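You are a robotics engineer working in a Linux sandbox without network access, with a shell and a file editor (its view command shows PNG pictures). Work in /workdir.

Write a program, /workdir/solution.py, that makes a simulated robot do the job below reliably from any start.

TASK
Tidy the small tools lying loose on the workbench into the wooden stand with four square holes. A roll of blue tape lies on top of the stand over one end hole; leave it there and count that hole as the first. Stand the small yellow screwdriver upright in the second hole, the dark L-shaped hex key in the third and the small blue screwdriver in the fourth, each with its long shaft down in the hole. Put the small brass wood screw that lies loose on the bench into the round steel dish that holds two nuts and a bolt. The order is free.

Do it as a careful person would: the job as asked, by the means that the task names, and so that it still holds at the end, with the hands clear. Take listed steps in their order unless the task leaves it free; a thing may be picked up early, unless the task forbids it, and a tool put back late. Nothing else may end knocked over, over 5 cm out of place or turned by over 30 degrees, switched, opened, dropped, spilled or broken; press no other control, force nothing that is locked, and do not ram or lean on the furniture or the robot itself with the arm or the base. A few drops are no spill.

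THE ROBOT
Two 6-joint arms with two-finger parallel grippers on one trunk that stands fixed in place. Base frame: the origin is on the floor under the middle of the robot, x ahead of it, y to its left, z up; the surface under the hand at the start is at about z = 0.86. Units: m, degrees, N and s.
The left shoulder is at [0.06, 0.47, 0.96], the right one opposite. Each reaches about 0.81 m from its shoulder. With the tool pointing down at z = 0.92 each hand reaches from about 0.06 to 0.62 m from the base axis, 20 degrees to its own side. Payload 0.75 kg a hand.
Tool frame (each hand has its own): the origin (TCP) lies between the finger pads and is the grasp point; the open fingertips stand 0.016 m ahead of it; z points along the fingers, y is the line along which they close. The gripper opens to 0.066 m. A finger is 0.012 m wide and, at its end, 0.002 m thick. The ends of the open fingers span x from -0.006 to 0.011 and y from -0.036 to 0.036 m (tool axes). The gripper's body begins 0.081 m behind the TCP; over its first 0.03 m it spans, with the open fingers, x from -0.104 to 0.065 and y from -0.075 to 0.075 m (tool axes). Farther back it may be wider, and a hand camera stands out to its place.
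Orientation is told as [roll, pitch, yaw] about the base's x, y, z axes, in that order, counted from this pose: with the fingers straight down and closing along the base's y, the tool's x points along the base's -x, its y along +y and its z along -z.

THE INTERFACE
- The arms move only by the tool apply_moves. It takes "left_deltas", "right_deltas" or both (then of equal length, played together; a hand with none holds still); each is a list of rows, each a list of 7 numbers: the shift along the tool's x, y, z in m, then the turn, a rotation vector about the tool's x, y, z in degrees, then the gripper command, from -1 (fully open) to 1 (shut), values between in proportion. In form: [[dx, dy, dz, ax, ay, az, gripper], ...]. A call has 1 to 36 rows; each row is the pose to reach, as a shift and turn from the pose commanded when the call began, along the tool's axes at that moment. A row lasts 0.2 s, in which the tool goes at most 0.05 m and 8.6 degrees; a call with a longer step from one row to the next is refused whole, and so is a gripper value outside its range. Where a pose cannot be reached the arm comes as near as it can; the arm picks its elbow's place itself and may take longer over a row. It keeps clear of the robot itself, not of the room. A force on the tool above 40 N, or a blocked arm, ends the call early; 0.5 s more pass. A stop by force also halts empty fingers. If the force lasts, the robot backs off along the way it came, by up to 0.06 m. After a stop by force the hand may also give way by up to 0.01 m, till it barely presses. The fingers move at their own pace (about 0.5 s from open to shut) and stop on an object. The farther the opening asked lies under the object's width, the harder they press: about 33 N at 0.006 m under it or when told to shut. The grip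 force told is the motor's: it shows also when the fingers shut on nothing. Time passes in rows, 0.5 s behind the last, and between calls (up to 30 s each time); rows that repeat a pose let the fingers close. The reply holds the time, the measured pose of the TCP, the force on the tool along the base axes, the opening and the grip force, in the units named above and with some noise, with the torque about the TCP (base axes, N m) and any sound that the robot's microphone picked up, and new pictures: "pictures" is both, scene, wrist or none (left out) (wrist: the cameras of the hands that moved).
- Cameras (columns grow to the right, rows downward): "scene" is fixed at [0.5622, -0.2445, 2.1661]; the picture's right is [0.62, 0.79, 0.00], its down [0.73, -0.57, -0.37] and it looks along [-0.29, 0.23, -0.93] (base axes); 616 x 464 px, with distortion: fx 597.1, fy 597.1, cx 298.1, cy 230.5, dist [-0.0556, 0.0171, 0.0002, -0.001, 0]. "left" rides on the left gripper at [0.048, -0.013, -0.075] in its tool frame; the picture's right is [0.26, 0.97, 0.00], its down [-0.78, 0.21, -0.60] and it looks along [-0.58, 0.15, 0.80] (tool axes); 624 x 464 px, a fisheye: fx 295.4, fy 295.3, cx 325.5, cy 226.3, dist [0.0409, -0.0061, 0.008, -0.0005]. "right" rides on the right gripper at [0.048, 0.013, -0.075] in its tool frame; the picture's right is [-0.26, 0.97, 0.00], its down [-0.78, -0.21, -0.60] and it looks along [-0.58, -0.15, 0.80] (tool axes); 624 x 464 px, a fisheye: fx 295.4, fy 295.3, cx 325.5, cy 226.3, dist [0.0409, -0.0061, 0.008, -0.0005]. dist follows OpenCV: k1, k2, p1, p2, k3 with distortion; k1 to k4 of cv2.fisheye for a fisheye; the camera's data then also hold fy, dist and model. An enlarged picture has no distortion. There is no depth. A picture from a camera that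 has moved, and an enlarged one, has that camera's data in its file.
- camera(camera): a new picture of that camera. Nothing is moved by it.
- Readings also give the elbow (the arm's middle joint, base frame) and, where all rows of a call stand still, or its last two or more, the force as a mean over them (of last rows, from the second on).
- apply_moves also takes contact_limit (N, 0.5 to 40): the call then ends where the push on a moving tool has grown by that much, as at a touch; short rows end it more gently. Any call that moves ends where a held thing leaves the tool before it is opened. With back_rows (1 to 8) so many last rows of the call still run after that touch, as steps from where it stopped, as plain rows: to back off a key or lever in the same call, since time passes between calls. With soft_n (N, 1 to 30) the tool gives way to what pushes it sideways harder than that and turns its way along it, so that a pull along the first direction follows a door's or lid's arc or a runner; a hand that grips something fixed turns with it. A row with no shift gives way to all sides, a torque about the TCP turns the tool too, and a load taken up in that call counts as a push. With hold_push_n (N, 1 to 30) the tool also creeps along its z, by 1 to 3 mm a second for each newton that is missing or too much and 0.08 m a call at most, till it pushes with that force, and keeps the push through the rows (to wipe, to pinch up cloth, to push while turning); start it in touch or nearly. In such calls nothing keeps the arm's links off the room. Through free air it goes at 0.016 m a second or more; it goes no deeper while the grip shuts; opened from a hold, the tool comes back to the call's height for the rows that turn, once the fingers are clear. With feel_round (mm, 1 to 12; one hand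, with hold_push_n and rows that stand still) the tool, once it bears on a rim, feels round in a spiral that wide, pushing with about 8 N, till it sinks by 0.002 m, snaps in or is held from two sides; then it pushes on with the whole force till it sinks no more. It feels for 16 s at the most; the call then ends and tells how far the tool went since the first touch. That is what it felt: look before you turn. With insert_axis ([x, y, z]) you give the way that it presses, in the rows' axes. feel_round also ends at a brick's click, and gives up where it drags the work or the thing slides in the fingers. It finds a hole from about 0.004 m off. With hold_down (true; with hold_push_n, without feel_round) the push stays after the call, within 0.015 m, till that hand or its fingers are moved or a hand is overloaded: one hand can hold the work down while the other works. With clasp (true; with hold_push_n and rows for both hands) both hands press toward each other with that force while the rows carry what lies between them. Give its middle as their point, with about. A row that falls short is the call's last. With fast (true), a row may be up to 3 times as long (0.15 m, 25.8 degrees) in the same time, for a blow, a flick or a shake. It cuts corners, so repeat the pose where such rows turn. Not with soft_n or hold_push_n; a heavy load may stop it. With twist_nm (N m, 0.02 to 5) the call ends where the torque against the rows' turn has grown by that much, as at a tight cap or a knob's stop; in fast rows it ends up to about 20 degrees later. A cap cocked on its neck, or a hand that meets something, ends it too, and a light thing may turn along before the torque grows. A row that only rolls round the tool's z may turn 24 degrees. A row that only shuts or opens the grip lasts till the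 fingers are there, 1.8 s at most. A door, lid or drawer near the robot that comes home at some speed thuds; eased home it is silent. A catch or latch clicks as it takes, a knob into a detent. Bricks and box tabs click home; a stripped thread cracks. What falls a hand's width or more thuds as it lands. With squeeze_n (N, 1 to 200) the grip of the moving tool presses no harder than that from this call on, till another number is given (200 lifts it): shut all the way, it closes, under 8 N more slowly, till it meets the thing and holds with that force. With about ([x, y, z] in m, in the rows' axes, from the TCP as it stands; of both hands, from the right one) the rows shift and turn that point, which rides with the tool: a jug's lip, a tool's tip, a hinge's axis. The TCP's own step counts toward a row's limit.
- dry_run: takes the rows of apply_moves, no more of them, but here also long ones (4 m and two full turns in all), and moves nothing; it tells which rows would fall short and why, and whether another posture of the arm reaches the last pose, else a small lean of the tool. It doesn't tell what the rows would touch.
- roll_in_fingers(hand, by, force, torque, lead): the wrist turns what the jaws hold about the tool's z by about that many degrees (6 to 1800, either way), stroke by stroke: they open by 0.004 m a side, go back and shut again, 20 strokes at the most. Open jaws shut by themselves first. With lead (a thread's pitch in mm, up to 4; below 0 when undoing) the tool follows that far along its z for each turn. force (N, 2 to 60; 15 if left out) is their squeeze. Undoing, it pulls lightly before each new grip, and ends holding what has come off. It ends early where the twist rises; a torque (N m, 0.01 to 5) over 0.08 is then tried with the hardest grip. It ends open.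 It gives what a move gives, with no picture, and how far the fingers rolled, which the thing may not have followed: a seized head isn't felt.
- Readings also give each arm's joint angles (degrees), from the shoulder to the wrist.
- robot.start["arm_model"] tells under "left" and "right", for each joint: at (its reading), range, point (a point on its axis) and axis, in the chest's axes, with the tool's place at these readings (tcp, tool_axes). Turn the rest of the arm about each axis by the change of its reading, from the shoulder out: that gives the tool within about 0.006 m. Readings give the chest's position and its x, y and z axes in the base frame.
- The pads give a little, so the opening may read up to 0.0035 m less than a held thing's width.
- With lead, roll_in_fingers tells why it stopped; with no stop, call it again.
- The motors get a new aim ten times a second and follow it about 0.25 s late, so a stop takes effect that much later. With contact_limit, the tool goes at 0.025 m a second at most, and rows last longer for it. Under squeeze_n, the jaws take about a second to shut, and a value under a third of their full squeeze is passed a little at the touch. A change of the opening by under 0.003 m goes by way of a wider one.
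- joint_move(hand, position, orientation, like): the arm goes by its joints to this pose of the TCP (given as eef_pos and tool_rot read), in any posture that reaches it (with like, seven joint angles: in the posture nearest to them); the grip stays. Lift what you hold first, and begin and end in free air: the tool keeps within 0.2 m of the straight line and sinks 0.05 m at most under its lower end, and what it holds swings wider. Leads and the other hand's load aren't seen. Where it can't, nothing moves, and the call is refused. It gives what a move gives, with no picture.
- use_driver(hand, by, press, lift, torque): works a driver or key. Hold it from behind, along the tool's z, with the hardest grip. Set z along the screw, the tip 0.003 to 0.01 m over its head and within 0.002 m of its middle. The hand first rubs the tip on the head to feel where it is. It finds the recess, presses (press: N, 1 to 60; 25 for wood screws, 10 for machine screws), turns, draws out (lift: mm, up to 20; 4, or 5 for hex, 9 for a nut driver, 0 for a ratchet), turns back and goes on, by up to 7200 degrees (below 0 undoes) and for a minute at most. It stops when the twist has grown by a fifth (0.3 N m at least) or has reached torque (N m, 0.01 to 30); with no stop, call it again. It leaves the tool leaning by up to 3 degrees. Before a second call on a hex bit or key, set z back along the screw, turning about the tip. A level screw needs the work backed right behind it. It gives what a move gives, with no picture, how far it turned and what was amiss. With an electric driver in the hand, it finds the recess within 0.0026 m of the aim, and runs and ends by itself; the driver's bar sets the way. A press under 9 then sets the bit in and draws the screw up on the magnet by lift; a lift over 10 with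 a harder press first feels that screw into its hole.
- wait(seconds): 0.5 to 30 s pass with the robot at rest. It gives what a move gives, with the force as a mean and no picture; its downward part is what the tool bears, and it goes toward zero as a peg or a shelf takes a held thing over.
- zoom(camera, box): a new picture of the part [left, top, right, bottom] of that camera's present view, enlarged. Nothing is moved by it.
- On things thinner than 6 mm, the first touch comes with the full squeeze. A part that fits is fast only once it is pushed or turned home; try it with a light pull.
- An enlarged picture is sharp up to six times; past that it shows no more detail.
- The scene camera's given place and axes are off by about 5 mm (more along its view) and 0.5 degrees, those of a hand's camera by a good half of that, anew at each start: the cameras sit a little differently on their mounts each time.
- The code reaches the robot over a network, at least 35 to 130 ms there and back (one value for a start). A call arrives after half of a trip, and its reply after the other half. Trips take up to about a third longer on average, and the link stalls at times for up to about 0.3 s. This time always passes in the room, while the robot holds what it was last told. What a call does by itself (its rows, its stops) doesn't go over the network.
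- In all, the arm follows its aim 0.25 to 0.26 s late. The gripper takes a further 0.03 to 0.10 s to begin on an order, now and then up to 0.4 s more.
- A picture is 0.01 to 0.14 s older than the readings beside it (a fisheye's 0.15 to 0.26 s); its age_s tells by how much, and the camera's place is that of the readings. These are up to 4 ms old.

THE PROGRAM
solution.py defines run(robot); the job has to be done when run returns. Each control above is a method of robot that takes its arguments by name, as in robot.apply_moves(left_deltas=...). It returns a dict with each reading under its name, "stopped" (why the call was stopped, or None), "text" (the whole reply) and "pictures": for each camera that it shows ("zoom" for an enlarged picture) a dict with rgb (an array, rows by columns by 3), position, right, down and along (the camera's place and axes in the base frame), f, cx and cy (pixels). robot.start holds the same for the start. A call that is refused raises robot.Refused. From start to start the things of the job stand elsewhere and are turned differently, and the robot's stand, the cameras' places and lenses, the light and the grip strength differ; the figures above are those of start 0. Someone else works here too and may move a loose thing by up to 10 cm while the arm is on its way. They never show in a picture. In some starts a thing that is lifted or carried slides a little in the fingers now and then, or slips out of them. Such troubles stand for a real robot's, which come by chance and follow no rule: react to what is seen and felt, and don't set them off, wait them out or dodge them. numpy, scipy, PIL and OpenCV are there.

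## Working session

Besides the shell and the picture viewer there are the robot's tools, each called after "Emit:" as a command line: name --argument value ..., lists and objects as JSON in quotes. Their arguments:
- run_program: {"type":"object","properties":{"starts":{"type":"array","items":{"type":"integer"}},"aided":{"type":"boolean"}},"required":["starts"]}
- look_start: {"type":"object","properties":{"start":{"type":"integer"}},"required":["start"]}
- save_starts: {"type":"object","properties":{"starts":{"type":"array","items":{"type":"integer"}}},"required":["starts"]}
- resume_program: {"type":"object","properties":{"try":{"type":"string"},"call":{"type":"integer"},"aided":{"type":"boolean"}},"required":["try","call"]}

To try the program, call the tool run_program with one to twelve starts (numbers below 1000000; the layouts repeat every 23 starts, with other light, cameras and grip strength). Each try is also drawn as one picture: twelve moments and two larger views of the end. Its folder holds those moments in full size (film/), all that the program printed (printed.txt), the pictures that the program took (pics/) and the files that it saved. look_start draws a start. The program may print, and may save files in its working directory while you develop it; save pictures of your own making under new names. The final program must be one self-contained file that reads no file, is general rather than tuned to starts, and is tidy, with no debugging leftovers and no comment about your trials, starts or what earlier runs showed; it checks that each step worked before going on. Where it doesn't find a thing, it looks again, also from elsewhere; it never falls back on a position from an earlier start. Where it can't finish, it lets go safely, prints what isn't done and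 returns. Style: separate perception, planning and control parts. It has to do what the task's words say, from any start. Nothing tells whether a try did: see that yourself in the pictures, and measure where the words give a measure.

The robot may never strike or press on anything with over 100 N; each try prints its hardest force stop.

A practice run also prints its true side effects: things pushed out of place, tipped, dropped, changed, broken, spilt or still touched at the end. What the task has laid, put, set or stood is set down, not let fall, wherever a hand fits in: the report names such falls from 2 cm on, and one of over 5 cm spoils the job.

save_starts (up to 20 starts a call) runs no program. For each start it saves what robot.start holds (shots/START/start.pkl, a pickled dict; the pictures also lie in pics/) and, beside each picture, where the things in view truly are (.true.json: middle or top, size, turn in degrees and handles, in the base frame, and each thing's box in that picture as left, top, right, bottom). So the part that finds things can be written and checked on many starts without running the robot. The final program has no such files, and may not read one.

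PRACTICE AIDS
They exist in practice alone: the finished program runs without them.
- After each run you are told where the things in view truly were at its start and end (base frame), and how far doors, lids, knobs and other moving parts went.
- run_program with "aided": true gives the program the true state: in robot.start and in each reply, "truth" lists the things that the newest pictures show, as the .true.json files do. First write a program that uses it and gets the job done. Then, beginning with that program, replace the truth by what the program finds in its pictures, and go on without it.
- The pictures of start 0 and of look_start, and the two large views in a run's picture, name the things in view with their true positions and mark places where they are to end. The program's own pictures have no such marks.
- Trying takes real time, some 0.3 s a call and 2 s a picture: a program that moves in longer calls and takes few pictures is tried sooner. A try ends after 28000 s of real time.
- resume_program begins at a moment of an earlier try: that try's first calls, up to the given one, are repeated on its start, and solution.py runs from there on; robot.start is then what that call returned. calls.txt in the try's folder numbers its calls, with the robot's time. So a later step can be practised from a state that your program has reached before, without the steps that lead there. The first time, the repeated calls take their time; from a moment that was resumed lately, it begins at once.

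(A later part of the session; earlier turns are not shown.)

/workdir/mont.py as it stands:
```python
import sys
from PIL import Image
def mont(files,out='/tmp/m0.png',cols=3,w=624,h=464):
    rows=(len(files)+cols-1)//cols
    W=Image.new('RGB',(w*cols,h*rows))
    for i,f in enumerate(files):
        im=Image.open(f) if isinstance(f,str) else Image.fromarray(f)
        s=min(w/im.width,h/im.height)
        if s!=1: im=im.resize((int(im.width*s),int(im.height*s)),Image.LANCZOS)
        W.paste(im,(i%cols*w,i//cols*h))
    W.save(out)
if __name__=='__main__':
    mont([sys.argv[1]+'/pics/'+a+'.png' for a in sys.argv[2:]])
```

Emit:
run_program --starts '[101,124,147,112,113,114,115,116,117,118,119,120]'

```text
start 101: the program ran to its end; ended at 424 s after 248 calls; force stops 0; side effects: none; picture: runs/018_start101/film.png
truly, at the start (base frame, m): blue screwdriver middle [0.399, -0.31, 0.868], turned 7.0 degrees; stout hex key middle [0.354, 0.027, 0.863], turned 116.0 degrees; yellow screwdriver middle [0.307, 0.224, 0.87], turned -126.0 degrees; brass wood screw middle [0.553, 0.191, 0.863], turned -177.0 degrees; steel parts dish middle [0.332, 0.441, 0.881], turned -50.0 degrees; insulating tape middle [0.45, 0.125, 0.959], turned -90.0 degrees; tool stand middle [0.45, 0.03, 0.905], turned -90.0 degrees; nut middle [0.33, 0.418, 0.878], turned -40.0 degrees; nut middle [0.311, 0.439, 0.878], turned -45.0 degrees; bolt middle [0.349, 0.455, 0.883], turned -50.0 degrees; left screw middle [0.555, 0.095, 0.917], turned to -1080.0 degrees (shut -1080.0, open 0.0); nail middle [0.555, -0.13, 0.946], slid to 0.0 (shut 0.0, open 0.029); oilstone middle [0.552, 0.33, 0.876], turned -90.0 degrees; right screw middle [0.555, 0.015, 0.909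], turned to 0.0 degrees (shut -1080.0, open 0.0); beech block with a brass plate middle [0.555, 0.055, 0.883], turned -90.0 degrees; pine block middle [0.555, -0.185, 0.895], turned -90.0 degrees
truly, at the end (base frame, m): blue screwdriver middle [0.445, -0.07, 0.949], turned -61.0 degrees; stout hex key middle [0.458, 0.003, 0.919], turned -26.0 degrees; yellow screwdriver middle [0.446, 0.055, 0.944], turned 0.0 degrees; brass wood screw middle [0.315, 0.465, 0.877], turned -39.0 degrees; steel parts dish middle [0.332, 0.441, 0.881], turned -50.0 degrees; vice jaw middle [0.252, -0.73, 0.93], slid to 0.0 (shut 0.0, open 0.08); vice screw bar middle [0.178, -0.73, 0.906], turned to 0.0 degrees (shut 0.0, open 200.0); big screwdriver middle [0.255, 0.692, 0.896], turned -172.0 degrees; split chisel handle middle [0.215, 0.721, 0.884], turned 6.0 degrees; oak chisel middle [0.288, 0.766, 0.901], turned 21.0 degrees; maroon screwdriver middle [0.276, 0.712, 0.889], turned -172.0 degrees; ash tool handle middle [0.163, 0.782, 0.896], turned -78.0 degrees; long chisel middle [0.298, 0.692, 0.887], turned 180.0 degrees; wide chisel middle [0.285, 0.746, 0.882], turned 178.0 degrees; orange pliers middle [0.312, 0.794, 0.899], turned -155.0 degrees; orange pliers handle middle [0.294, 0.794, 0.898], turned to 0.0 degrees (shut 0.0, open 28.0)
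truly, parts that move: left screw turns from -1080 (shut) to 0 (open) degrees: -1080 at the start, -1080 to -1080 on the way, -1080 at the end; nail slides from 0 (shut) to 29 (open) mm: 0 at the start, 0 to 0 on the way, 0 at the end; right screw turns from -1080 (shut) to 0 (open) degrees: 0 at the start, 0 to 0 on the way, 0 at the end; left screw thread slides from -8 (shut) to 0 (open) mm: -7.5 at the start, -7.5 to -7.5 on the way, -7.5 at the end; vice jaw slides from 0 (shut) to 80 (open) mm: 0 at the start, 0 to 0 on the way, 0 at the end; vice screw bar turns from 0 (shut) to 200 (open) degrees: 0 at the start, 0 to 0 on the way, 0 at the end; orange pliers handle turns from 0 (shut) to 28 (open) degrees: 0 at the start, 0 to 0 on the way, 0 at the end
Everything is put away.

start 124: the program ran to its end; ended at 455 s after 271 calls; force stops 0; side effects: none; picture: runs/018_start124/film.png
truly, at the start (base frame, m): blue screwdriver middle [0.399, -0.31, 0.868], turned 8.0 degrees; fourth hole of the tool stand top [0.45, -0.076, 0.872], turned -90.0 degrees; stout hex key middle [0.354, 0.027, 0.863], turned 116.0 degrees; third hole of the tool stand top [0.45, -0.009, 0.872], turned -90.0 degrees; yellow screwdriver middle [0.307, 0.224, 0.87], turned -126.0 degrees; brass wood screw middle [0.553, 0.191, 0.863], turned -177.0 degrees; steel parts dish middle [0.332, 0.441, 0.881], turned -50.0 degrees; insulating tape middle [0.45, 0.125, 0.959], turned -90.0 degrees; tool stand middle [0.45, 0.03, 0.905], turned -90.0 degrees; nail middle [0.555, -0.13, 0.946], slid to 0.0 (shut 0.0, open 0.029); right screw middle [0.555, 0.015, 0.909], turned to 0.0 degrees (shut -1080.0, open 0.0); left screw middle [0.555, 0.095, 0.917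], turned to -1080.0 degrees (shut -1080.0, open 0.0); nut middle [0.33, 0.418, 0.878], turned -40.0 degrees; beech block with a brass plate middle [0.555, 0.055, 0.883], turned -90.0 degrees; pine block middle [0.555, -0.185, 0.895], turned -90.0 degrees; nut middle [0.31, 0.439, 0.878], turned -45.0 degrees
truly, at the end (base frame, m): blue screwdriver middle [0.445, -0.071, 0.949], turned -50.0 degrees; fourth hole of the tool stand top [0.45, -0.076, 0.872], turned -90.0 degrees; stout hex key middle [0.458, 0.005, 0.919], turned -10.0 degrees; third hole of the tool stand top [0.45, -0.009, 0.872], turned -90.0 degrees; yellow screwdriver middle [0.446, 0.056, 0.944], turned 4.0 degrees; brass wood screw middle [0.309, 0.459, 0.877], turned -39.0 degrees; steel parts dish middle [0.331, 0.44, 0.881], turned -49.0 degrees; vice jaw middle [0.253, -0.73, 0.93], slid to 0.0 (shut 0.0, open 0.08); vice screw bar middle [0.178, -0.73, 0.906], turned to 0.0 degrees (shut 0.0, open 200.0); big screwdriver middle [0.255, 0.692, 0.896], turned -172.0 degrees; oak chisel middle [0.288, 0.766, 0.901], turned 21.0 degrees; split chisel handle middle [0.215, 0.721, 0.884], turned 6.0 degrees; long chisel middle [0.298, 0.692, 0.887], turned 180.0 degrees; ash tool handle middle [0.163, 0.782, 0.896], turned -78.0 degrees; wide chisel middle [0.285, 0.746, 0.882], turned 178.0 degrees; stubby screwdriver middle [0.191, 0.818, 0.886], turned 97.0 degrees
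truly, parts that move: nail slides from 0 (shut) to 29 (open) mm: 0 at the start, 0 to 0 on the way, 0 at the end; right screw turns from -1080 (shut) to 0 (open) degrees: 0 at the start, 0 to 0 on the way, 0 at the end; left screw turns from -1080 (shut) to 0 (open) degrees: -1080 at the start, -1080 to -1080 on the way, -1080 at the end; vice jaw slides from 0 (shut) to 80 (open) mm: 0 at the start, 0 to 0 on the way, 0 at the end; vice screw bar turns from 0 (shut) to 200 (open) degrees: 0 at the start, 0 to 0 on the way, 0 at the end; left screw thread slides from -8 (shut) to 0 (open) mm: -7.5 at the start, -7.5 to -7.5 on the way, -7.5 at the end
Mishap: the hex key is not where it was seen.
Everything is put away.

start 147: the program ran to its end; ended at 495 s after 304 calls; force stops 0; side effects: none; picture: runs/018_start147/film.png
truly, at the start (base frame, m): blue screwdriver middle [0.399, -0.31, 0.868], turned 7.0 degrees; fourth hole of the tool stand top [0.45, -0.076, 0.872], turned -90.0 degrees; stout hex key middle [0.354, 0.027, 0.863], turned 116.0 degrees; third hole of the tool stand top [0.45, -0.009, 0.872], turned -90.0 degrees; yellow screwdriver middle [0.307, 0.224, 0.87], turned -126.0 degrees; second hole of the tool stand top [0.45, 0.058, 0.872], turned -90.0 degrees; brass wood screw middle [0.553, 0.191, 0.863], turned -177.0 degrees; steel parts dish middle [0.332, 0.441, 0.881], turned -50.0 degrees; insulating tape middle [0.45, 0.125, 0.959], turned -90.0 degrees; tool stand middle [0.45, 0.03, 0.905], turned -90.0 degrees; nut middle [0.33, 0.418, 0.878], turned -40.0 degrees; nut middle [0.311, 0.439, 0.878], turned -45.0 degrees; bolt middle [0.349, 0.455, 0.883], turned -50.0 degrees; nail middle [0.555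, -0.13, 0.946], slid to 0.0 (shut 0.0, open 0.029); oilstone middle [0.552, 0.33, 0.876], turned -90.0 degrees; beech block with a brass plate middle [0.555, 0.055, 0.883], turned -90.0 degrees
truly, at the end (base frame, m): blue screwdriver middle [0.455, -0.071, 0.949], turned -145.0 degrees; fourth hole of the tool stand top [0.45, -0.076, 0.872], turned -90.0 degrees; stout hex key middle [0.456, 0.002, 0.918], turned -19.0 degrees; third hole of the tool stand top [0.45, -0.009, 0.872], turned -90.0 degrees; yellow screwdriver middle [0.454, 0.056, 0.944], turned -178.0 degrees; second hole of the tool stand top [0.45, 0.058, 0.872], turned -90.0 degrees; brass wood screw middle [0.312, 0.459, 0.877], turned -39.0 degrees; steel parts dish middle [0.331, 0.44, 0.881], turned -49.0 degrees; vice jaw middle [0.252, -0.73, 0.93], slid to 0.0 (shut 0.0, open 0.08); vice screw bar middle [0.178, -0.73, 0.906], turned to 0.0 degrees (shut 0.0, open 200.0); big screwdriver middle [0.255, 0.692, 0.896], turned -172.0 degrees; split chisel handle middle [0.215, 0.721, 0.884], turned 6.0 degrees; oak chisel middle [0.288, 0.766, 0.901], turned 21.0 degrees; maroon screwdriver middle [0.276, 0.712, 0.889], turned -172.0 degrees; ash tool handle middle [0.163, 0.782, 0.896], turned -78.0 degrees; long chisel middle [0.298, 0.692, 0.887], turned 180.0 degrees
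truly, parts that move: nail slides from 0 (shut) to 29 (open) mm: 0 at the start, 0 to 0 on the way, 0 at the end; right screw turns from -1080 (shut) to 0 (open) degrees: 0 at the start, 0 to 0 on the way, 0 at the end; left screw turns from -1080 (shut) to 0 (open) degrees: -1080 at the start, -1080 to -1080 on the way, -1080 at the end; left screw thread slides from -8 (shut) to 0 (open) mm: -7.5 at the start, -7.5 to -7.5 on the way, -7.5 at the end; vice jaw slides from 0 (shut) to 80 (open) mm: 0 at the start, 0 to 0 on the way, 0 at the end; vice screw bar turns from 0 (shut) to 200 (open) degrees: 0 at the start, 0 to 0 on the way, 0 at the end
Mishap: no free route was found.
Mishap: no free route was found.
Mishap: no free route was found.
Mishap: a pose is out of reach.
Everything is put away.

start 112: the program ran to its end; ended at 501 s after 294 calls; force stops 0; side effects: none; picture: runs/018_start112/film.png
truly, at the start (base frame, m): blue screwdriver middle [0.342, -0.241, 0.868], turned 47.0 degrees; fourth hole of the tool stand top [0.4, -0.076, 0.872], turned -90.0 degrees; stout hex key middle [0.269, -0.085, 0.863], turned 4.0 degrees; third hole of the tool stand top [0.4, -0.009, 0.872], turned -90.0 degrees; yellow screwdriver middle [0.233, 0.164, 0.87], turned 74.0 degrees; second hole of the tool stand top [0.4, 0.058, 0.872], turned -90.0 degrees; brass wood screw middle [0.335, 0.3, 0.863], turned -104.0 degrees; steel parts dish middle [0.291, 0.435, 0.881], turned 70.0 degrees; insulating tape middle [0.4, 0.125, 0.959], turned -90.0 degrees; tool stand middle [0.4, 0.03, 0.905], turned -90.0 degrees; nail middle [0.505, -0.13, 0.946], slid to 0.0 (shut 0.0, open 0.029); left screw middle [0.505, 0.095, 0.917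], turned to -1080.0 degrees (shut -1080.0, open 0.0); right screw middle [0.505, 0.015, 0.909], turned to 0.0 degrees (shut -1080.0, open 0.0); pine block middle [0.505, -0.185, 0.895], turned -90.0 degrees; nut middle [0.304, 0.418, 0.878], turned 75.0 degrees; beech block with a brass plate middle [0.505, 0.055, 0.883], turned -90.0 degrees
truly, at the end (base frame, m): blue screwdriver middle [0.406, -0.07, 0.949], turned -142.0 degrees; fourth hole of the tool stand top [0.4, -0.076, 0.872], turned -90.0 degrees; stout hex key middle [0.403, 0.002, 0.918], turned 25.0 degrees; third hole of the tool stand top [0.4, -0.009, 0.872], turned -90.0 degrees; yellow screwdriver middle [0.404, 0.059, 0.944], turned -178.0 degrees; second hole of the tool stand top [0.4, 0.058, 0.872], turned -90.0 degrees; brass wood screw middle [0.295, 0.459, 0.877], turned -120.0 degrees; steel parts dish middle [0.291, 0.435, 0.881], turned 71.0 degrees; vice jaw middle [0.202, -0.73, 0.93], slid to 0.0 (shut 0.0, open 0.08); big screwdriver middle [0.205, 0.692, 0.896], turned -172.0 degrees; oak chisel middle [0.238, 0.766, 0.901], turned 21.0 degrees; long chisel middle [0.248, 0.692, 0.887], turned 180.0 degrees; orange pliers middle [0.262, 0.794, 0.899], turned -155.0 degrees; orange pliers handle middle [0.244, 0.794, 0.898], turned to 0.0 degrees (shut 0.0, open 28.0); split chisel handle middle [0.165, 0.721, 0.884], turned 6.0 degrees; vice screw bar middle [0.128, -0.73, 0.906], turned to 0.0 degrees (shut 0.0, open 200.0)
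truly, parts that move: nail slides from 0 (shut) to 29 (open) mm: 0 at the start, 0 to 0 on the way, 0 at the end; left screw turns from -1080 (shut) to 0 (open) degrees: -1080 at the start, -1080 to -1080 on the way, -1080 at the end; right screw turns from -1080 (shut) to 0 (open) degrees: 0 at the start, 0 to 0 on the way, 0 at the end; left screw thread slides from -8 (shut) to 0 (open) mm: -7.5 at the start, -7.5 to -7.5 on the way, -7.5 at the end; vice jaw slides from 0 (shut) to 80 (open) mm: 0 at the start, 0 to 0 on the way, 0 at the end; vice screw bar turns from 0 (shut) to 200 (open) degrees: 0 at the start, 0 to 0 on the way, 0 at the end; orange pliers handle turns from 0 (shut) to 28 (open) degrees: 0 at the start, 0 to 0 on the way, 0 at the end
Everything is put away.

start 113: the program ran to its end; ended at 536 s after 311 calls; force stops 0; side effects: none; picture: runs/018_start113/film.png
truly, at the start (base frame, m): blue screwdriver middle [0.306, -0.215, 0.868], turned 31.0 degrees; stout hex key middle [0.272, -0.071, 0.863], turned -76.0 degrees; yellow screwdriver middle [0.303, 0.078, 0.87], turned 146.0 degrees; second hole of the tool stand top [0.45, 0.008, 0.872], turned -90.0 degrees; brass wood screw middle [0.469, 0.222, 0.863], turned 63.0 degrees; steel parts dish middle [0.355, 0.424, 0.881], turned -49.0 degrees; insulating tape middle [0.45, 0.075, 0.959], turned -90.0 degrees; tool stand middle [0.45, -0.02, 0.905], turned -90.0 degrees; nut middle [0.354, 0.401, 0.878], turned -39.0 degrees; nail middle [0.555, -0.18, 0.946], slid to 0.0 (shut 0.0, open 0.029); nut middle [0.334, 0.421, 0.878], turned -44.0 degrees; right screw middle [0.555, -0.035, 0.909], turned to 0.0 degrees (shut -1080.0, open 0.0);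 left screw middle [0.555, 0.045, 0.917], turned to -1080.0 degrees (shut -1080.0, open 0.0); oilstone middle [0.552, 0.28, 0.876], turned -90.0 degrees; bolt middle [0.372, 0.438, 0.883], turned -49.0 degrees; beech block with a brass plate middle [0.555, 0.005, 0.883], turned -90.0 degrees
truly, at the end (base frame, m): blue screwdriver middle [0.445, -0.132, 0.949], turned 49.0 degrees; stout hex key middle [0.458, -0.046, 0.919], turned -18.0 degrees; yellow screwdriver middle [0.446, 0.008, 0.944], turned 1.0 degrees; brass wood screw middle [0.339, 0.445, 0.877], turned -40.0 degrees; steel parts dish middle [0.355, 0.424, 0.881], turned -49.0 degrees; vice jaw middle [0.252, -0.78, 0.93], slid to 0.0 (shut 0.0, open 0.08); big screwdriver middle [0.255, 0.642, 0.896], turned -172.0 degrees; oak chisel middle [0.288, 0.716, 0.901], turned 21.0 degrees; ash tool handle middle [0.163, 0.732, 0.896], turned -78.0 degrees; stubby screwdriver middle [0.191, 0.768, 0.886], turned 97.0 degrees; split chisel handle middle [0.215, 0.671, 0.884], turned 6.0 degrees; orange pliers middle [0.312, 0.744, 0.899], turned -155.0 degrees; maroon screwdriver middle [0.276, 0.662, 0.889], turned -172.0 degrees; orange pliers handle middle [0.294, 0.744, 0.898], turned to 0.0 degrees (shut 0.0, open 28.0); vice screw bar middle [0.178, -0.78, 0.906], turned to 0.0 degrees (shut 0.0, open 200.0); wide chisel middle [0.285, 0.696, 0.882], turned 178.0 degrees
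truly, parts that move: nail slides from 0 (shut) to 29 (open) mm: 0 at the start, 0 to 0 on the way, 0 at the end; right screw turns from -1080 (shut) to 0 (open) degrees: 0 at the start, 0 to 0 on the way, 0 at the end; left screw turns from -1080 (shut) to 0 (open) degrees: -1080 at the start, -1080 to -1080 on the way, -1080 at the end; left screw thread slides from -8 (shut) to 0 (open) mm: -7.5 at the start, -7.5 to -7.5 on the way, -7.5 at the end; vice jaw slides from 0 (shut) to 80 (open) mm: 0 at the start, 0 to 0 on the way, 0 at the end; vice screw bar turns from 0 (shut) to 200 (open) degrees: 0 at the start, 0 to 0 on the way, 0 at the end; orange pliers handle turns from 0 (shut) to 28 (open) degrees: 0 at the start, 0 to 0 on the way, 0 at the end
Everything is put away.

start 114: the program ran to its end; ended at 490 s after 292 calls; force stops 0; side effects: none; picture: runs/018_start114/film.png
truly, at the start (base frame, m): blue screwdriver middle [0.415, -0.31, 0.868], turned -118.0 degrees; fourth hole of the tool stand top [0.45, -0.076, 0.872], turned -90.0 degrees; stout hex key middle [0.334, -0.079, 0.863], turned -102.0 degrees; third hole of the tool stand top [0.45, -0.009, 0.872], turned -90.0 degrees; yellow screwdriver middle [0.446, 0.264, 0.87], turned 126.0 degrees; second hole of the tool stand top [0.45, 0.058, 0.872], turned -90.0 degrees; brass wood screw middle [0.37, 0.261, 0.863], turned -100.0 degrees; steel parts dish middle [0.356, 0.452, 0.881], turned 33.0 degrees; insulating tape middle [0.45, 0.125, 0.959], turned -90.0 degrees; tool stand middle [0.45, 0.03, 0.905], turned -90.0 degrees; nut middle [0.356, 0.43, 0.878], turned 38.0 degrees; left screw middle [0.555, 0.095, 0.917], turned to -1080.0 degrees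 (shut -1080.0, open 0.0); nut middle [0.378, 0.447, 0.878], turned 43.0 degrees; oilstone middle [0.552, 0.33, 0.876], turned -90.0 degrees; nail middle [0.555, -0.13, 0.946], slid to 0.0 (shut 0.0, open 0.029); bolt middle [0.344, 0.47, 0.883], turned 33.0 degrees
truly, at the end (base frame, m): blue screwdriver middle [0.444, -0.07, 0.949], turned -37.0 degrees; fourth hole of the tool stand top [0.45, -0.076, 0.872], turned -90.0 degrees; stout hex key middle [0.457, -0.007, 0.919], turned -63.0 degrees; third hole of the tool stand top [0.45, -0.009, 0.872], turned -90.0 degrees; yellow screwdriver middle [0.454, 0.058, 0.944], turned -178.0 degrees; brass wood screw middle [0.338, 0.429, 0.877], turned 60.0 degrees; steel parts dish middle [0.356, 0.452, 0.881], turned 33.0 degrees; vice jaw middle [0.252, -0.73, 0.93], slid to 0.0 (shut 0.0, open 0.08); vice screw bar middle [0.178, -0.73, 0.906], turned to 0.0 degrees (shut 0.0, open 200.0); big screwdriver middle [0.255, 0.692, 0.896], turned -172.0 degrees; split chisel handle middle [0.215, 0.721, 0.884], turned 6.0 degrees; oak chisel middle [0.288, 0.766, 0.901], turned 21.0 degrees; ash tool handle middle [0.163, 0.782, 0.896], turned -78.0 degrees; long chisel middle [0.298, 0.692, 0.887], turned 180.0 degrees; wide chisel middle [0.285, 0.746, 0.882], turned 178.0 degrees; stubby screwdriver middle [0.191, 0.818, 0.886], turned 97.0 degrees
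truly, parts that move: left screw turns from -1080 (shut) to 0 (open) degrees: -1080 at the start, -1080 to -1080 on the way, -1080 at the end; nail slides from 0 (shut) to 29 (open) mm: 0 at the start, 0 to 0 on the way, 0 at the end; right screw turns from -1080 (shut) to 0 (open) degrees: 0 at the start, 0 to 0 on the way, 0 at the end; left screw thread slides from -8 (shut) to 0 (open) mm: -7.5 at the start, -7.5 to -7.5 on the way, -7.5 at the end; vice jaw slides from 0 (shut) to 80 (open) mm: 0 at the start, 0 to 0 on the way, 0 at the end; vice screw bar turns from 0 (shut) to 200 (open) degrees: 0 at the start, 0 to 0 on the way, 0 at the end
Everything is put away.

start 115: the program ran to its end; ended at 516 s after 302 calls; force stops 0; side effects: none; picture: runs/018_start115/film.png
truly, at the start (base frame, m): blue screwdriver middle [0.313, -0.223, 0.868], turned -17.0 degrees; fourth hole of the tool stand top [0.4, -0.126, 0.872], turned -90.0 degrees; stout hex key middle [0.263, -0.106, 0.863], turned -9.0 degrees; third hole of the tool stand top [0.4, -0.059, 0.872], turned -90.0 degrees; yellow screwdriver middle [0.23, 0.179, 0.87], turned 112.0 degrees; second hole of the tool stand top [0.4, 0.008, 0.872], turned -90.0 degrees; brass wood screw middle [0.37, 0.209, 0.863], turned -39.0 degrees; steel parts dish middle [0.286, 0.36, 0.881], turned -93.0 degrees; insulating tape middle [0.4, 0.075, 0.959], turned -90.0 degrees; tool stand middle [0.4, -0.02, 0.905], turned -90.0 degrees; nut middle [0.269, 0.345, 0.878], turned -83.0 degrees; bolt middle [0.308, 0.359, 0.883], turned -93.0 degrees; nail middle [0.505, -0.18, 0.946], slid to 0.0 (shut 0.0, open 0.029); nut middle [0.269, 0.373, 0.878], turned -88.0 degrees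; right screw middle [0.505, -0.035, 0.909], turned to 0.0 degrees (shut -1080.0, open 0.0); left screw middle [0.505, 0.045, 0.917], turned to -1080.0 degrees (shut -1080.0, open 0.0)
truly, at the end (base frame, m): blue screwdriver middle [0.405, -0.132, 0.949], turned 146.0 degrees; stout hex key middle [0.409, -0.058, 0.919], turned -64.0 degrees; third hole of the tool stand top [0.4, -0.059, 0.872], turned -90.0 degrees; yellow screwdriver middle [0.404, 0.005, 0.944], turned 178.0 degrees; brass wood screw middle [0.286, 0.391, 0.877], turned -80.0 degrees; steel parts dish middle [0.286, 0.36, 0.881], turned -93.0 degrees; oak chisel middle [0.238, 0.716, 0.901], turned 21.0 degrees; big screwdriver middle [0.205, 0.642, 0.896], turned -172.0 degrees; vice jaw middle [0.202, -0.78, 0.93], slid to 0.0 (shut 0.0, open 0.08); orange pliers middle [0.262, 0.744, 0.899], turned -155.0 degrees; orange pliers handle middle [0.244, 0.744, 0.898], turned to 0.0 degrees (shut 0.0, open 28.0); maroon screwdriver middle [0.226, 0.662, 0.889], turned -172.0 degrees; rusty bolster middle [0.262, 0.776, 0.906], turned 179.0 degrees; tool tub middle [0.234, 0.75, 0.902], turned -90.0 degrees; long chisel middle [0.248, 0.642, 0.887], turned 180.0 degrees; wide chisel middle [0.235, 0.696, 0.882], turned 178.0 degrees
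truly, parts that move: nail slides from 0 (shut) to 29 (open) mm: 0 at the start, 0 to 0 on the way, 0 at the end; right screw turns from -1080 (shut) to 0 (open) degrees: 0 at the start, 0 to 0 on the way, 0 at the end; left screw turns from -1080 (shut) to 0 (open) degrees: -1080 at the start, -1080 to -1080 on the way, -1080 at the end; vice jaw slides from 0 (shut) to 80 (open) mm: 0 at the start, 0 to 0 on the way, 0 at the end; orange pliers handle turns from 0 (shut) to 28 (open) degrees: 0 at the start, 0 to 0 on the way, 0 at the end; vice screw bar turns from 0 (shut) to 200 (open) degrees: 0 at the start, 0 to 0 on the way, 0 at the end
Everything is put away.

start 116: the program ran to its end; ended at 515 s after 312 calls; force stops 0; side effects: none; picture: runs/018_start116/film.png
truly, at the start (base frame, m): blue screwdriver middle [0.309, -0.34, 0.868], turned 88.0 degrees; fourth hole of the tool stand top [0.5, -0.076, 0.872], turned -90.0 degrees; stout hex key middle [0.395, 0.103, 0.863], turned 16.0 degrees; third hole of the tool stand top [0.5, -0.009, 0.872], turned -90.0 degrees; yellow screwdriver middle [0.354, 0.209, 0.87], turned -50.0 degrees; brass wood screw middle [0.501, 0.276, 0.863], turned 144.0 degrees; steel parts dish middle [0.396, 0.443, 0.881], turned 9.0 degrees; insulating tape middle [0.5, 0.125, 0.959], turned -90.0 degrees; nut middle [0.387, 0.423, 0.878], turned 14.0 degrees; nut middle [0.414, 0.429, 0.878], turned 19.0 degrees; bolt middle [0.393, 0.465, 0.883], turned 9.0 degrees; tool stand middle [0.5, 0.03, 0.905], turned -90.0 degrees; oilstone middle [0.602, 0.33, 0.876], turned -90.0 degrees; left screw middle [0.605, 0.095, 0.917], turned to -1080.0 degrees (shut -1080.0, open 0.0); right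 screw middle [0.605, 0.015, 0.909], turned to 0.0 degrees (shut -1080.0, open 0.0); beech block with a brass plate middle [0.605, 0.055, 0.883], turned -90.0 degrees
truly, at the end (base frame, m): blue screwdriver middle [0.495, -0.082, 0.949], turned 70.0 degrees; fourth hole of the tool stand top [0.5, -0.076, 0.872], turned -90.0 degrees; stout hex key middle [0.492, 0.004, 0.918], turned 80.0 degrees; third hole of the tool stand top [0.5, -0.009, 0.872], turned -90.0 degrees; yellow screwdriver middle [0.504, 0.06, 0.944], turned 150.0 degrees; brass wood screw middle [0.367, 0.428, 0.877], turned -81.0 degrees; steel parts dish middle [0.396, 0.443, 0.881], turned 9.0 degrees; vice jaw middle [0.302, -0.73, 0.93], slid to 0.0 (shut 0.0, open 0.08); vice screw bar middle [0.228, -0.73, 0.906], turned to 0.0 degrees (shut 0.0, open 200.0); big screwdriver middle [0.305, 0.692, 0.896], turned -172.0 degrees; ash tool handle middle [0.213, 0.782, 0.896], turned -78.0 degrees; split chisel handle middle [0.265, 0.721, 0.884], turned 6.0 degrees; oak chisel middle [0.338, 0.766, 0.901], turned 21.0 degrees; stubby screwdriver middle [0.241, 0.818, 0.886], turned 97.0 degrees; long chisel middle [0.348, 0.692, 0.887], turned 180.0 degrees; wide chisel middle [0.335, 0.746, 0.882], turned 178.0 degrees
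truly, parts that move: left screw turns from -1080 (shut) to 0 (open) degrees: -1080 at the start, -1080 to -1080 on the way, -1080 at the end; right screw turns from -1080 (shut) to 0 (open) degrees: 0 at the start, 0 to 0 on the way, 0 at the end; nail slides from 0 (shut) to 29 (open) mm: 0 at the start, 0 to 0 on the way, 0 at the end; left screw thread slides from -8 (shut) to 0 (open) mm: -7.5 at the start, -7.5 to -7.5 on the way, -7.5 at the end; vice jaw slides from 0 (shut) to 80 (open) mm: 0 at the start, 0 to 0 on the way, 0 at the end; vice screw bar turns from 0 (shut) to 200 (open) degrees: 0 at the start, 0 to 0 on the way, 0 at the end
Everything is put away.

start 117: the program ran to its end; ended at 495 s after 295 calls; force stops 0; side effects: none; picture: runs/018_start117/film.png
truly, at the start (base frame, m): blue screwdriver middle [0.349, -0.313, 0.868], turned -126.0 degrees; stout hex key middle [0.259, -0.056, 0.863], turned -46.0 degrees; third hole of the tool stand top [0.4, -0.059, 0.872], turned -90.0 degrees; yellow screwdriver middle [0.246, 0.069, 0.87], turned 49.0 degrees; second hole of the tool stand top [0.4, 0.008, 0.872], turned -90.0 degrees; brass wood screw middle [0.319, 0.163, 0.863], turned -4.0 degrees; steel parts dish middle [0.314, 0.388, 0.881], turned 121.0 degrees; insulating tape middle [0.4, 0.075, 0.959], turned -90.0 degrees; nail middle [0.505, -0.18, 0.946], slid to 0.0 (shut 0.0, open 0.029); tool stand middle [0.4, -0.02, 0.905], turned -90.0 degrees; pine block middle [0.505, -0.235, 0.895], turned -90.0 degrees; right screw middle [0.505, -0.035, 0.909], turned to 0.0 degrees (shut -1080.0, open 0.0); left screw middle [0.505, 0.045, 0.917], turned to -1080.0 degrees (shut -1080.0, open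 0.0); beech block with a brass plate middle [0.505, 0.005, 0.883], turned -90.0 degrees; bolt middle [0.295, 0.377, 0.883], turned 121.0 degrees; centre punch middle [0.598, -0.165, 0.865], turned -66.0 degrees
truly, at the end (base frame, m): blue screwdriver middle [0.405, -0.125, 0.949], turned -163.0 degrees; stout hex key middle [0.407, -0.049, 0.919], turned -25.0 degrees; yellow screwdriver middle [0.404, 0.009, 0.944], turned -179.0 degrees; brass wood screw middle [0.303, 0.41, 0.877], turned -60.0 degrees; steel parts dish middle [0.314, 0.388, 0.881], turned 121.0 degrees; vice jaw middle [0.203, -0.78, 0.93], slid to 0.0 (shut 0.0, open 0.08); big screwdriver middle [0.205, 0.642, 0.896], turned -172.0 degrees; oak chisel middle [0.238, 0.716, 0.901], turned 21.0 degrees; maroon screwdriver middle [0.226, 0.662, 0.889], turned -172.0 degrees; long chisel middle [0.248, 0.642, 0.887], turned 180.0 degrees; tool tub middle [0.234, 0.75, 0.902], turned -90.0 degrees; wide chisel middle [0.235, 0.696, 0.882], turned 178.0 degrees; ash tool handle middle [0.113, 0.732, 0.896], turned -78.0 degrees; split chisel handle middle [0.165, 0.671, 0.884], turned 6.0 degrees; broken chisel handle middle [0.188, 0.737, 0.877], turned -172.0 degrees; small chisel middle [0.197, 0.72, 0.869], turned -178.0 degrees
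truly, parts that move: nail slides from 0 (shut) to 29 (open) mm: 0 at the start, 0 to 0 on the way, 0 at the end; right screw turns from -1080 (shut) to 0 (open) degrees: 0 at the start, 0 to 0 on the way, 0 at the end; left screw turns from -1080 (shut) to 0 (open) degrees: -1080 at the start, -1080 to -1080 on the way, -1080 at the end; vice jaw slides from 0 (shut) to 80 (open) mm: 0 at the start, 0 to 0 on the way, 0 at the end; left screw thread slides from -8 (shut) to 0 (open) mm: -7.5 at the start, -7.5 to -7.5 on the way, -7.5 at the end; vice screw bar turns from 0 (shut) to 200 (open) degrees: 0 at the start, 0 to 0 on the way, 0 at the end
Everything is put away.

start 118: the program ran to its end; ended at 434 s after 251 calls; force stops 0; side effects: none; picture: runs/018_start118/film.png
truly, at the start (base frame, m): blue screwdriver middle [0.369, -0.352, 0.868], turned -110.0 degrees; stout hex key middle [0.336, -0.163, 0.863], turned -88.0 degrees; yellow screwdriver middle [0.263, 0.331, 0.87], turned 89.0 degrees; second hole of the tool stand top [0.45, 0.058, 0.872], turned -90.0 degrees; brass wood screw middle [0.364, 0.134, 0.863], turned 24.0 degrees; steel parts dish middle [0.395, 0.404, 0.881], turned -79.0 degrees; insulating tape middle [0.45, 0.125, 0.959], turned -90.0 degrees; tool stand middle [0.45, 0.03, 0.905], turned -90.0 degrees; nut middle [0.382, 0.385, 0.878], turned -69.0 degrees; left screw middle [0.555, 0.095, 0.917], turned to -1080.0 degrees (shut -1080.0, open 0.0); nail middle [0.555, -0.13, 0.946], slid to 0.0 (shut 0.0, open 0.029); nut middle [0.375, 0.412, 0.878], turned -74.0 degrees; bolt middle [0.417, 0.408, 0.883], turned -79.0 degrees; beech block with a brass plate middle [0.555, 0.055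, 0.883], turned -90.0 degrees; right screw middle [0.555, 0.015, 0.909], turned to 0.0 degrees (shut -1080.0, open 0.0); pine block middle [0.555, -0.185, 0.895], turned -90.0 degrees
truly, at the end (base frame, m): blue screwdriver middle [0.445, -0.073, 0.949], turned -24.0 degrees; stout hex key middle [0.458, 0.001, 0.919], turned -33.0 degrees; yellow screwdriver middle [0.446, 0.059, 0.944], turned 2.0 degrees; brass wood screw middle [0.393, 0.436, 0.877], turned 35.0 degrees; steel parts dish middle [0.395, 0.404, 0.881], turned -79.0 degrees; vice jaw middle [0.252, -0.73, 0.93], slid to 0.0 (shut 0.0, open 0.08); vice screw bar middle [0.178, -0.73, 0.906], turned to 0.0 degrees (shut 0.0, open 200.0); ash tool handle middle [0.163, 0.782, 0.896], turned -78.0 degrees; long chisel middle [0.298, 0.692, 0.887], turned 180.0 degrees; tool tub middle [0.284, 0.8, 0.902], turned -90.0 degrees; rusty bolster middle [0.312, 0.826, 0.906], turned 179.0 degrees; beech tool handle middle [0.196, 0.879, 0.9], turned -8.0 degrees; striped screwdriver middle [0.161, 0.915, 0.92], turned -180.0 degrees; black screwdriver middle [0.321, 0.893, 0.899], turned 179.0 degrees; nut middle [0.376, 0.41, 0.878], turned -75.0 degrees; bolt middle [0.417, 0.408, 0.883], turned -79.0 degrees
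truly, parts that move: left screw turns from -1080 (shut) to 0 (open) degrees: -1080 at the start, -1080 to -1080 on the way, -1080 at the end; nail slides from 0 (shut) to 29 (open) mm: 0 at the start, 0 to 0 on the way, 0 at the end; right screw turns from -1080 (shut) to 0 (open) degrees: 0 at the start, 0 to 0 on the way, 0 at the end; vice jaw slides from 0 (shut) to 80 (open) mm: 0 at the start, 0 to 0 on the way, 0 at the end; vice screw bar turns from 0 (shut) to 200 (open) degrees: 0 at the start, 0 to 0 on the way, 0 at the end; left screw thread slides from -8 (shut) to 0 (open) mm: -7.5 at the start, -7.5 to -7.5 on the way, -7.5 at the end
Everything is put away.

start 119: the program ran to its end; ended at 470 s after 272 calls; force stops 0; side effects: none; picture: runs/018_start119/film.png
truly, at the start (base frame, m): blue screwdriver middle [0.51, -0.28, 0.868], turned 79.0 degrees; stout hex key middle [0.407, -0.109, 0.863], turned -77.0 degrees; third hole of the tool stand top [0.5, -0.059, 0.872], turned -90.0 degrees; yellow screwdriver middle [0.33, 0.219, 0.87], turned 111.0 degrees; brass wood screw middle [0.417, 0.156, 0.863], turned 86.0 degrees; steel parts dish middle [0.416, 0.473, 0.881], turned -98.0 degrees; insulating tape middle [0.5, 0.075, 0.959], turned -90.0 degrees; tool stand middle [0.5, -0.02, 0.905], turned -90.0 degrees; left screw middle [0.605, 0.045, 0.917], turned to -1080.0 degrees (shut -1080.0, open 0.0); nut middle [0.398, 0.459, 0.878], turned -88.0 degrees; oilstone middle [0.602, 0.28, 0.876], turned -90.0 degrees; nail middle [0.605, -0.18, 0.946], slid to 0.0 (shut 0.0, open 0.029); right screw middle [0.605, -0.035, 0.909], turned to 0.0 degrees (shut -1080.0, open 0.0); beech block with a brass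 plate middle [0.605, 0.005, 0.883], turned -90.0 degrees; bolt middle [0.438, 0.47, 0.883], turned -98.0 degrees; nut middle [0.4, 0.487, 0.878], turned -93.0 degrees
truly, at the end (base frame, m): blue screwdriver middle [0.501, -0.132, 0.949], turned 98.0 degrees; third hole of the tool stand top [0.5, -0.059, 0.872], turned -90.0 degrees; yellow screwdriver middle [0.496, 0.008, 0.944], turned 0.0 degrees; brass wood screw middle [0.419, 0.501, 0.877], turned -61.0 degrees; steel parts dish middle [0.416, 0.473, 0.881], turned -98.0 degrees; vice jaw middle [0.302, -0.78, 0.93], slid to 0.0 (shut 0.0, open 0.08); ash tool handle middle [0.213, 0.732, 0.896], turned -78.0 degrees; vice screw bar middle [0.228, -0.78, 0.906], turned to 0.0 degrees (shut 0.0, open 200.0); split chisel handle middle [0.265, 0.671, 0.884], turned 6.0 degrees; stubby screwdriver middle [0.241, 0.768, 0.886], turned 97.0 degrees; big screwdriver middle [0.305, 0.642, 0.896], turned -172.0 degrees; oak chisel middle [0.338, 0.716, 0.901], turned 21.0 degrees; wide chisel middle [0.335, 0.696, 0.882], turned 178.0 degrees; maroon screwdriver middle [0.326, 0.662, 0.889], turned -172.0 degrees; orange pliers middle [0.362, 0.744, 0.899], turned -155.0 degrees; orange pliers handle middle [0.344, 0.744, 0.898], turned to 0.0 degrees (shut 0.0, open 28.0)
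truly, parts that move: left screw turns from -1080 (shut) to 0 (open) degrees: -1080 at the start, -1080 to -1080 on the way, -1080 at the end; nail slides from 0 (shut) to 29 (open) mm: 0 at the start, 0 to 0 on the way, 0 at the end; right screw turns from -1080 (shut) to 0 (open) degrees: 0 at the start, 0 to 0 on the way, 0 at the end; left screw thread slides from -8 (shut) to 0 (open) mm: -7.5 at the start, -7.5 to -7.5 on the way, -7.5 at the end; vice jaw slides from 0 (shut) to 80 (open) mm: 0 at the start, 0 to 0 on the way, 0 at the end; vice screw bar turns from 0 (shut) to 200 (open) degrees: 0 at the start, 0 to 0 on the way, 0 at the end; orange pliers handle turns from 0 (shut) to 28 (open) degrees: 0 at the start, 0 to 0 on the way, 0 at the end
Mishap: the hex key is not where it was seen.
Everything is put away.

start 120: the program ran to its end; ended at 550 s after 324 calls; force stops 0; side effects: none; picture: runs/018_start120/film.png
truly, at the start (base frame, m): blue screwdriver middle [0.352, -0.412, 0.868], turned -33.0 degrees; fourth hole of the tool stand top [0.4, -0.126, 0.872], turned -90.0 degrees; stout hex key middle [0.258, -0.051, 0.863], turned 93.0 degrees; third hole of the tool stand top [0.4, -0.059, 0.872], turned -90.0 degrees; yellow screwdriver middle [0.263, 0.135, 0.87], turned 127.0 degrees; second hole of the tool stand top [0.4, 0.008, 0.872], turned -90.0 degrees; brass wood screw middle [0.418, 0.188, 0.863], turned -144.0 degrees; steel parts dish middle [0.33, 0.433, 0.881], turned 5.0 degrees; insulating tape middle [0.4, 0.075, 0.959], turned -90.0 degrees; tool stand middle [0.4, -0.02, 0.905], turned -90.0 degrees; left screw middle [0.505, 0.045, 0.917], turned to -1080.0 degrees (shut -1080.0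, open 0.0); oilstone middle [0.502, 0.28, 0.876], turned -90.0 degrees; nail middle [0.505, -0.18, 0.946], slid to 0.0 (shut 0.0, open 0.029); nut middle [0.32, 0.414, 0.878], turned 10.0 degrees; nut middle [0.347, 0.419, 0.878], turned 15.0 degrees; beech block with a brass plate middle [0.505, 0.005, 0.883], turned -90.0 degrees
truly, at the end (base frame, m): blue screwdriver middle [0.406, -0.12, 0.947], turned -158.0 degrees; stout hex key middle [0.411, -0.058, 0.918], turned -36.0 degrees; third hole of the tool stand top [0.4, -0.059, 0.872], turned -90.0 degrees; yellow screwdriver middle [0.396, 0.011, 0.944], turned -1.0 degrees; brass wood screw middle [0.299, 0.429, 0.877], turned 119.0 degrees; steel parts dish middle [0.33, 0.433, 0.881], turned 5.0 degrees; vice jaw middle [0.203, -0.78, 0.93], slid to 0.0 (shut 0.0, open 0.08); big screwdriver middle [0.205, 0.642, 0.896], turned -172.0 degrees; oak chisel middle [0.238, 0.716, 0.901], turned 21.0 degrees; orange pliers middle [0.261, 0.744, 0.899], turned -155.0 degrees; maroon screwdriver middle [0.226, 0.662, 0.889], turned -172.0 degrees; orange pliers handle middle [0.244, 0.744, 0.898], turned to 0.0 degrees (shut 0.0, open 28.0); rusty bolster middle [0.262, 0.776, 0.906], turned 179.0 degrees; long chisel middle [0.248, 0.642, 0.887], turned 180.0 degrees; tool tub middle [0.234, 0.75, 0.902], turned -90.0 degrees; wide chisel middle [0.235, 0.696, 0.882], turned 178.0 degrees
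truly, parts that move: left screw turns from -1080 (shut) to 0 (open) degrees: -1080 at the start, -1080 to -1080 on the way, -1080 at the end; nail slides from 0 (shut) to 29 (open) mm: 0 at the start, 0 to 0 on the way, 0 at the end; right screw turns from -1080 (shut) to 0 (open) degrees: 0 at the start, 0 to 0 on the way, 0 at the end; vice jaw slides from 0 (shut) to 80 (open) mm: 0 at the start, 0 to 0 on the way, 0 at the end; orange pliers handle turns from 0 (shut) to 28 (open) degrees: 0 at the start, 0 to 0 on the way, 0 at the end; left screw thread slides from -8 (shut) to 0 (open) mm: -7.5 at the start, -7.5 to -7.5 on the way, -7.5 at the end; vice screw bar turns from 0 (shut) to 200 (open) degrees: 0 at the start, 0 to 0 on the way, 0 at the end
Mishap: the hex key is not where it was seen.
Everything is put away.
```

```bash
cd /workdir && cat dev/fin.py && python dev/fin.py 018_start119 018_start120 018_start147 018_start101 && cat runs/018_start147/printed.txt
```

```text
import sys,glob;sys.path[:0]=['/workdir']
from mont import mont
from PIL import Image,ImageDraw
import numpy as np
ims=[]
for a in sys.argv[1:]:
    for run in sorted(glob.glob('/workdir/runs/'+a)):
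        f=sorted(glob.glob(run+'/pics/*_zoom.png'),key=lambda p:int(p.split('/')[-1].split('_')[0]))[-4:]
        for p in (f[0],f[3]):
            im=Image.open(p).convert('RGB');im.thumbnail((300,300));ImageDraw.Draw(im).text((3,3),run[14:],fill=(255,0,0));ims.append(np.array(im))
mont(ims,cols=min(len(ims),4),w=300,h=300)
Mishap: no free route was found.
Mishap: no free route was found.
Mishap: no free route was found.
Mishap: a pose is out of reach.
Everything is put away.
```

View /tmp/m0.png

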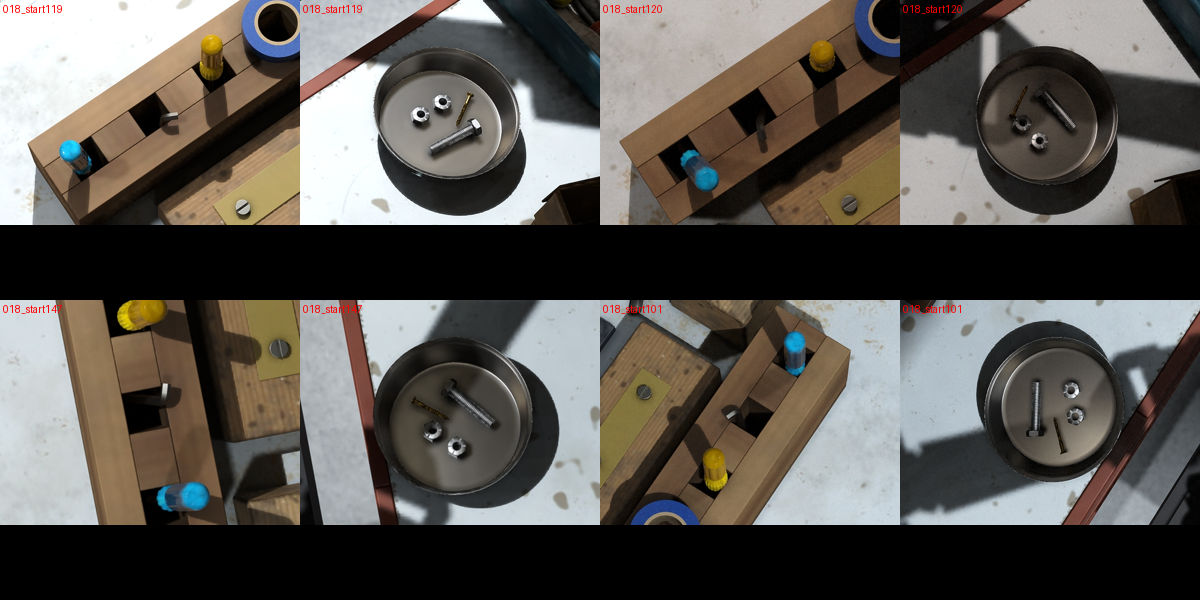

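```bash
cd /workdir && python build.py dev && cut -c1-150 runs/018_start147/calls.txt | tail -5
```

```text
300 493.6 s zoom
301 494.7 s zoom
302 494.8 s zoom
303 494.9 s zoom
304 495.0 s zoom
```

View /workdir/runs/018_start147/film.png

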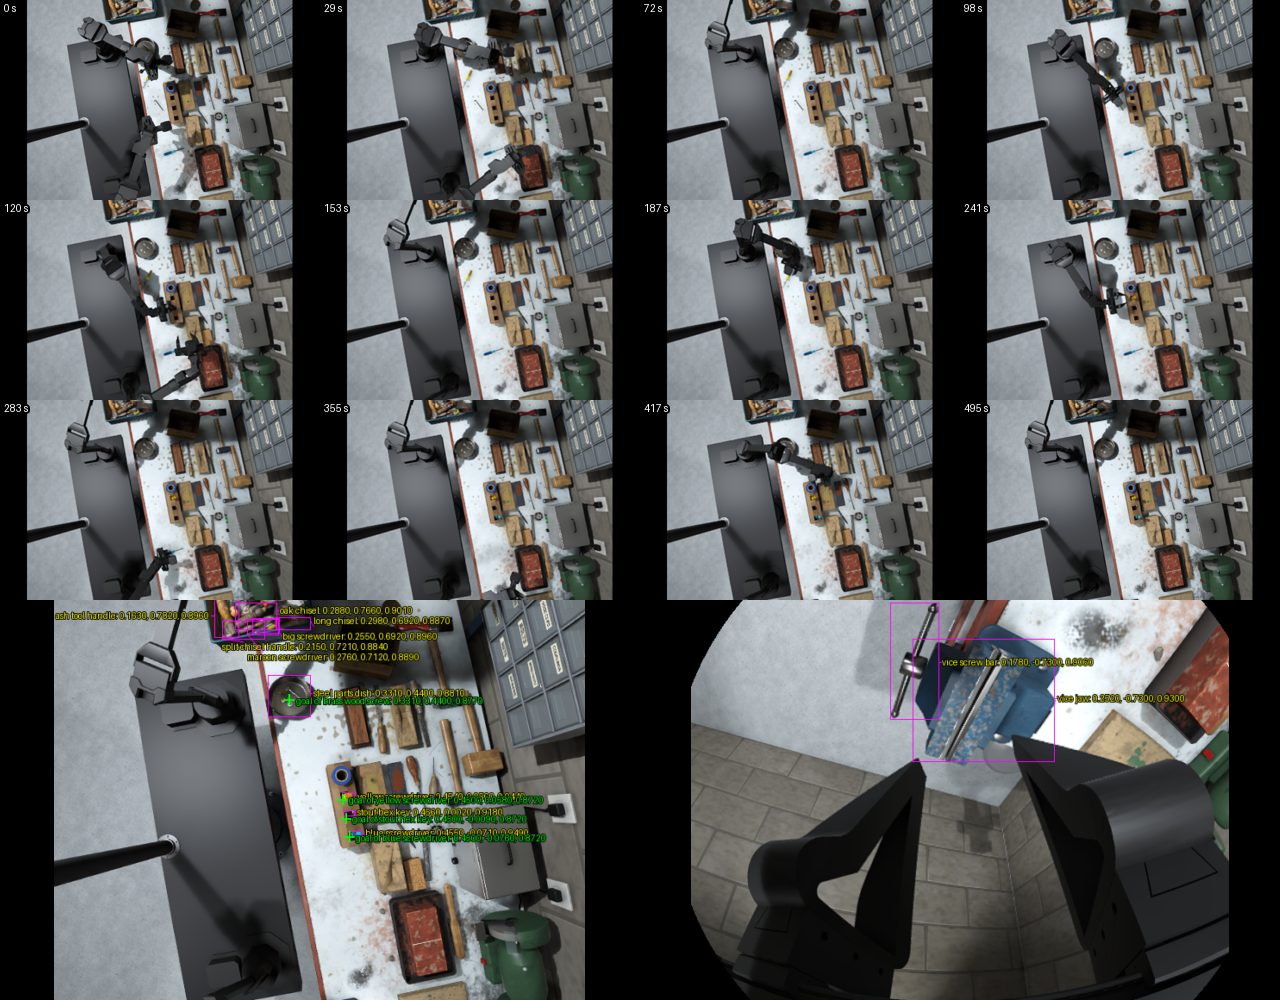

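Emit:
run_program --starts '[147]' --aided true

```text
start 147: the program ran to its end; ended at 411 s after 249 calls; force stops 0; side effects: none; picture: runs/019_start147/film.png
truly, at the start (base frame, m): blue screwdriver middle [0.399, -0.31, 0.868], turned 7.0 degrees; fourth hole of the tool stand top [0.45, -0.076, 0.872], turned -90.0 degrees; stout hex key middle [0.354, 0.027, 0.863], turned 116.0 degrees; third hole of the tool stand top [0.45, -0.009, 0.872], turned -90.0 degrees; yellow screwdriver middle [0.307, 0.224, 0.87], turned -126.0 degrees; second hole of the tool stand top [0.45, 0.058, 0.872], turned -90.0 degrees; brass wood screw middle [0.553, 0.191, 0.863], turned -177.0 degrees; steel parts dish middle [0.332, 0.441, 0.881], turned -50.0 degrees; insulating tape middle [0.45, 0.125, 0.959], turned -90.0 degrees; tool stand middle [0.45, 0.03, 0.905], turned -90.0 degrees; nut middle [0.33, 0.418, 0.878], turned -40.0 degrees; nut middle [0.311, 0.439, 0.878], turned -45.0 degrees; bolt middle [0.349, 0.455, 0.883], turned -50.0 degrees; nail middle [0.555, -0.13, 0.946], slid to 0.0 (shut 0.0, open 0.029); oilstone middle [0.552, 0.33, 0.876], turned -90.0 degrees; beech block with a brass plate middle [0.555, 0.055, 0.883], turned -90.0 degrees
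truly, at the end (base frame, m): blue screwdriver middle [0.456, -0.07, 0.945], turned -135.0 degrees; fourth hole of the tool stand top [0.45, -0.076, 0.872], turned -90.0 degrees; stout hex key middle [0.455, 0.003, 0.919], turned -25.0 degrees; third hole of the tool stand top [0.45, -0.009, 0.872], turned -90.0 degrees; yellow screwdriver middle [0.446, 0.055, 0.944], turned -2.0 degrees; brass wood screw middle [0.315, 0.458, 0.877], turned -40.0 degrees; steel parts dish middle [0.332, 0.441, 0.881], turned -50.0 degrees; vice jaw middle [0.252, -0.73, 0.93], slid to 0.0 (shut 0.0, open 0.08); vice screw bar middle [0.178, -0.73, 0.906], turned to 0.0 degrees (shut 0.0, open 200.0); big screwdriver middle [0.255, 0.692, 0.896], turned -172.0 degrees; split chisel handle middle [0.215, 0.721, 0.884], turned 6.0 degrees; oak chisel middle [0.288, 0.766, 0.901], turned 21.0 degrees; maroon screwdriver middle [0.276, 0.712, 0.889], turned -172.0 degrees; ash tool handle middle [0.163, 0.782, 0.896], turned -78.0 degrees; long chisel middle [0.298, 0.692, 0.887], turned 180.0 degrees; wide chisel middle [0.285, 0.746, 0.882], turned 178.0 degrees
truly, parts that move: nail slides from 0 (shut) to 29 (open) mm: 0 at the start, 0 to 0 on the way, 0 at the end; right screw turns from -1080 (shut) to 0 (open) degrees: 0 at the start, 0 to 0 on the way, 0 at the end; left screw turns from -1080 (shut) to 0 (open) degrees: -1080 at the start, -1080 to -1080 on the way, -1080 at the end; left screw thread slides from -8 (shut) to 0 (open) mm: -7.5 at the start, -7.5 to -7.5 on the way, -7.5 at the end; vice jaw slides from 0 (shut) to 80 (open) mm: 0 at the start, 0 to 0 on the way, 0 at the end; vice screw bar turns from 0 (shut) to 200 (open) degrees: 0 at the start, 0 to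 0 on the way, 0 at the end
Everything is put away.
```

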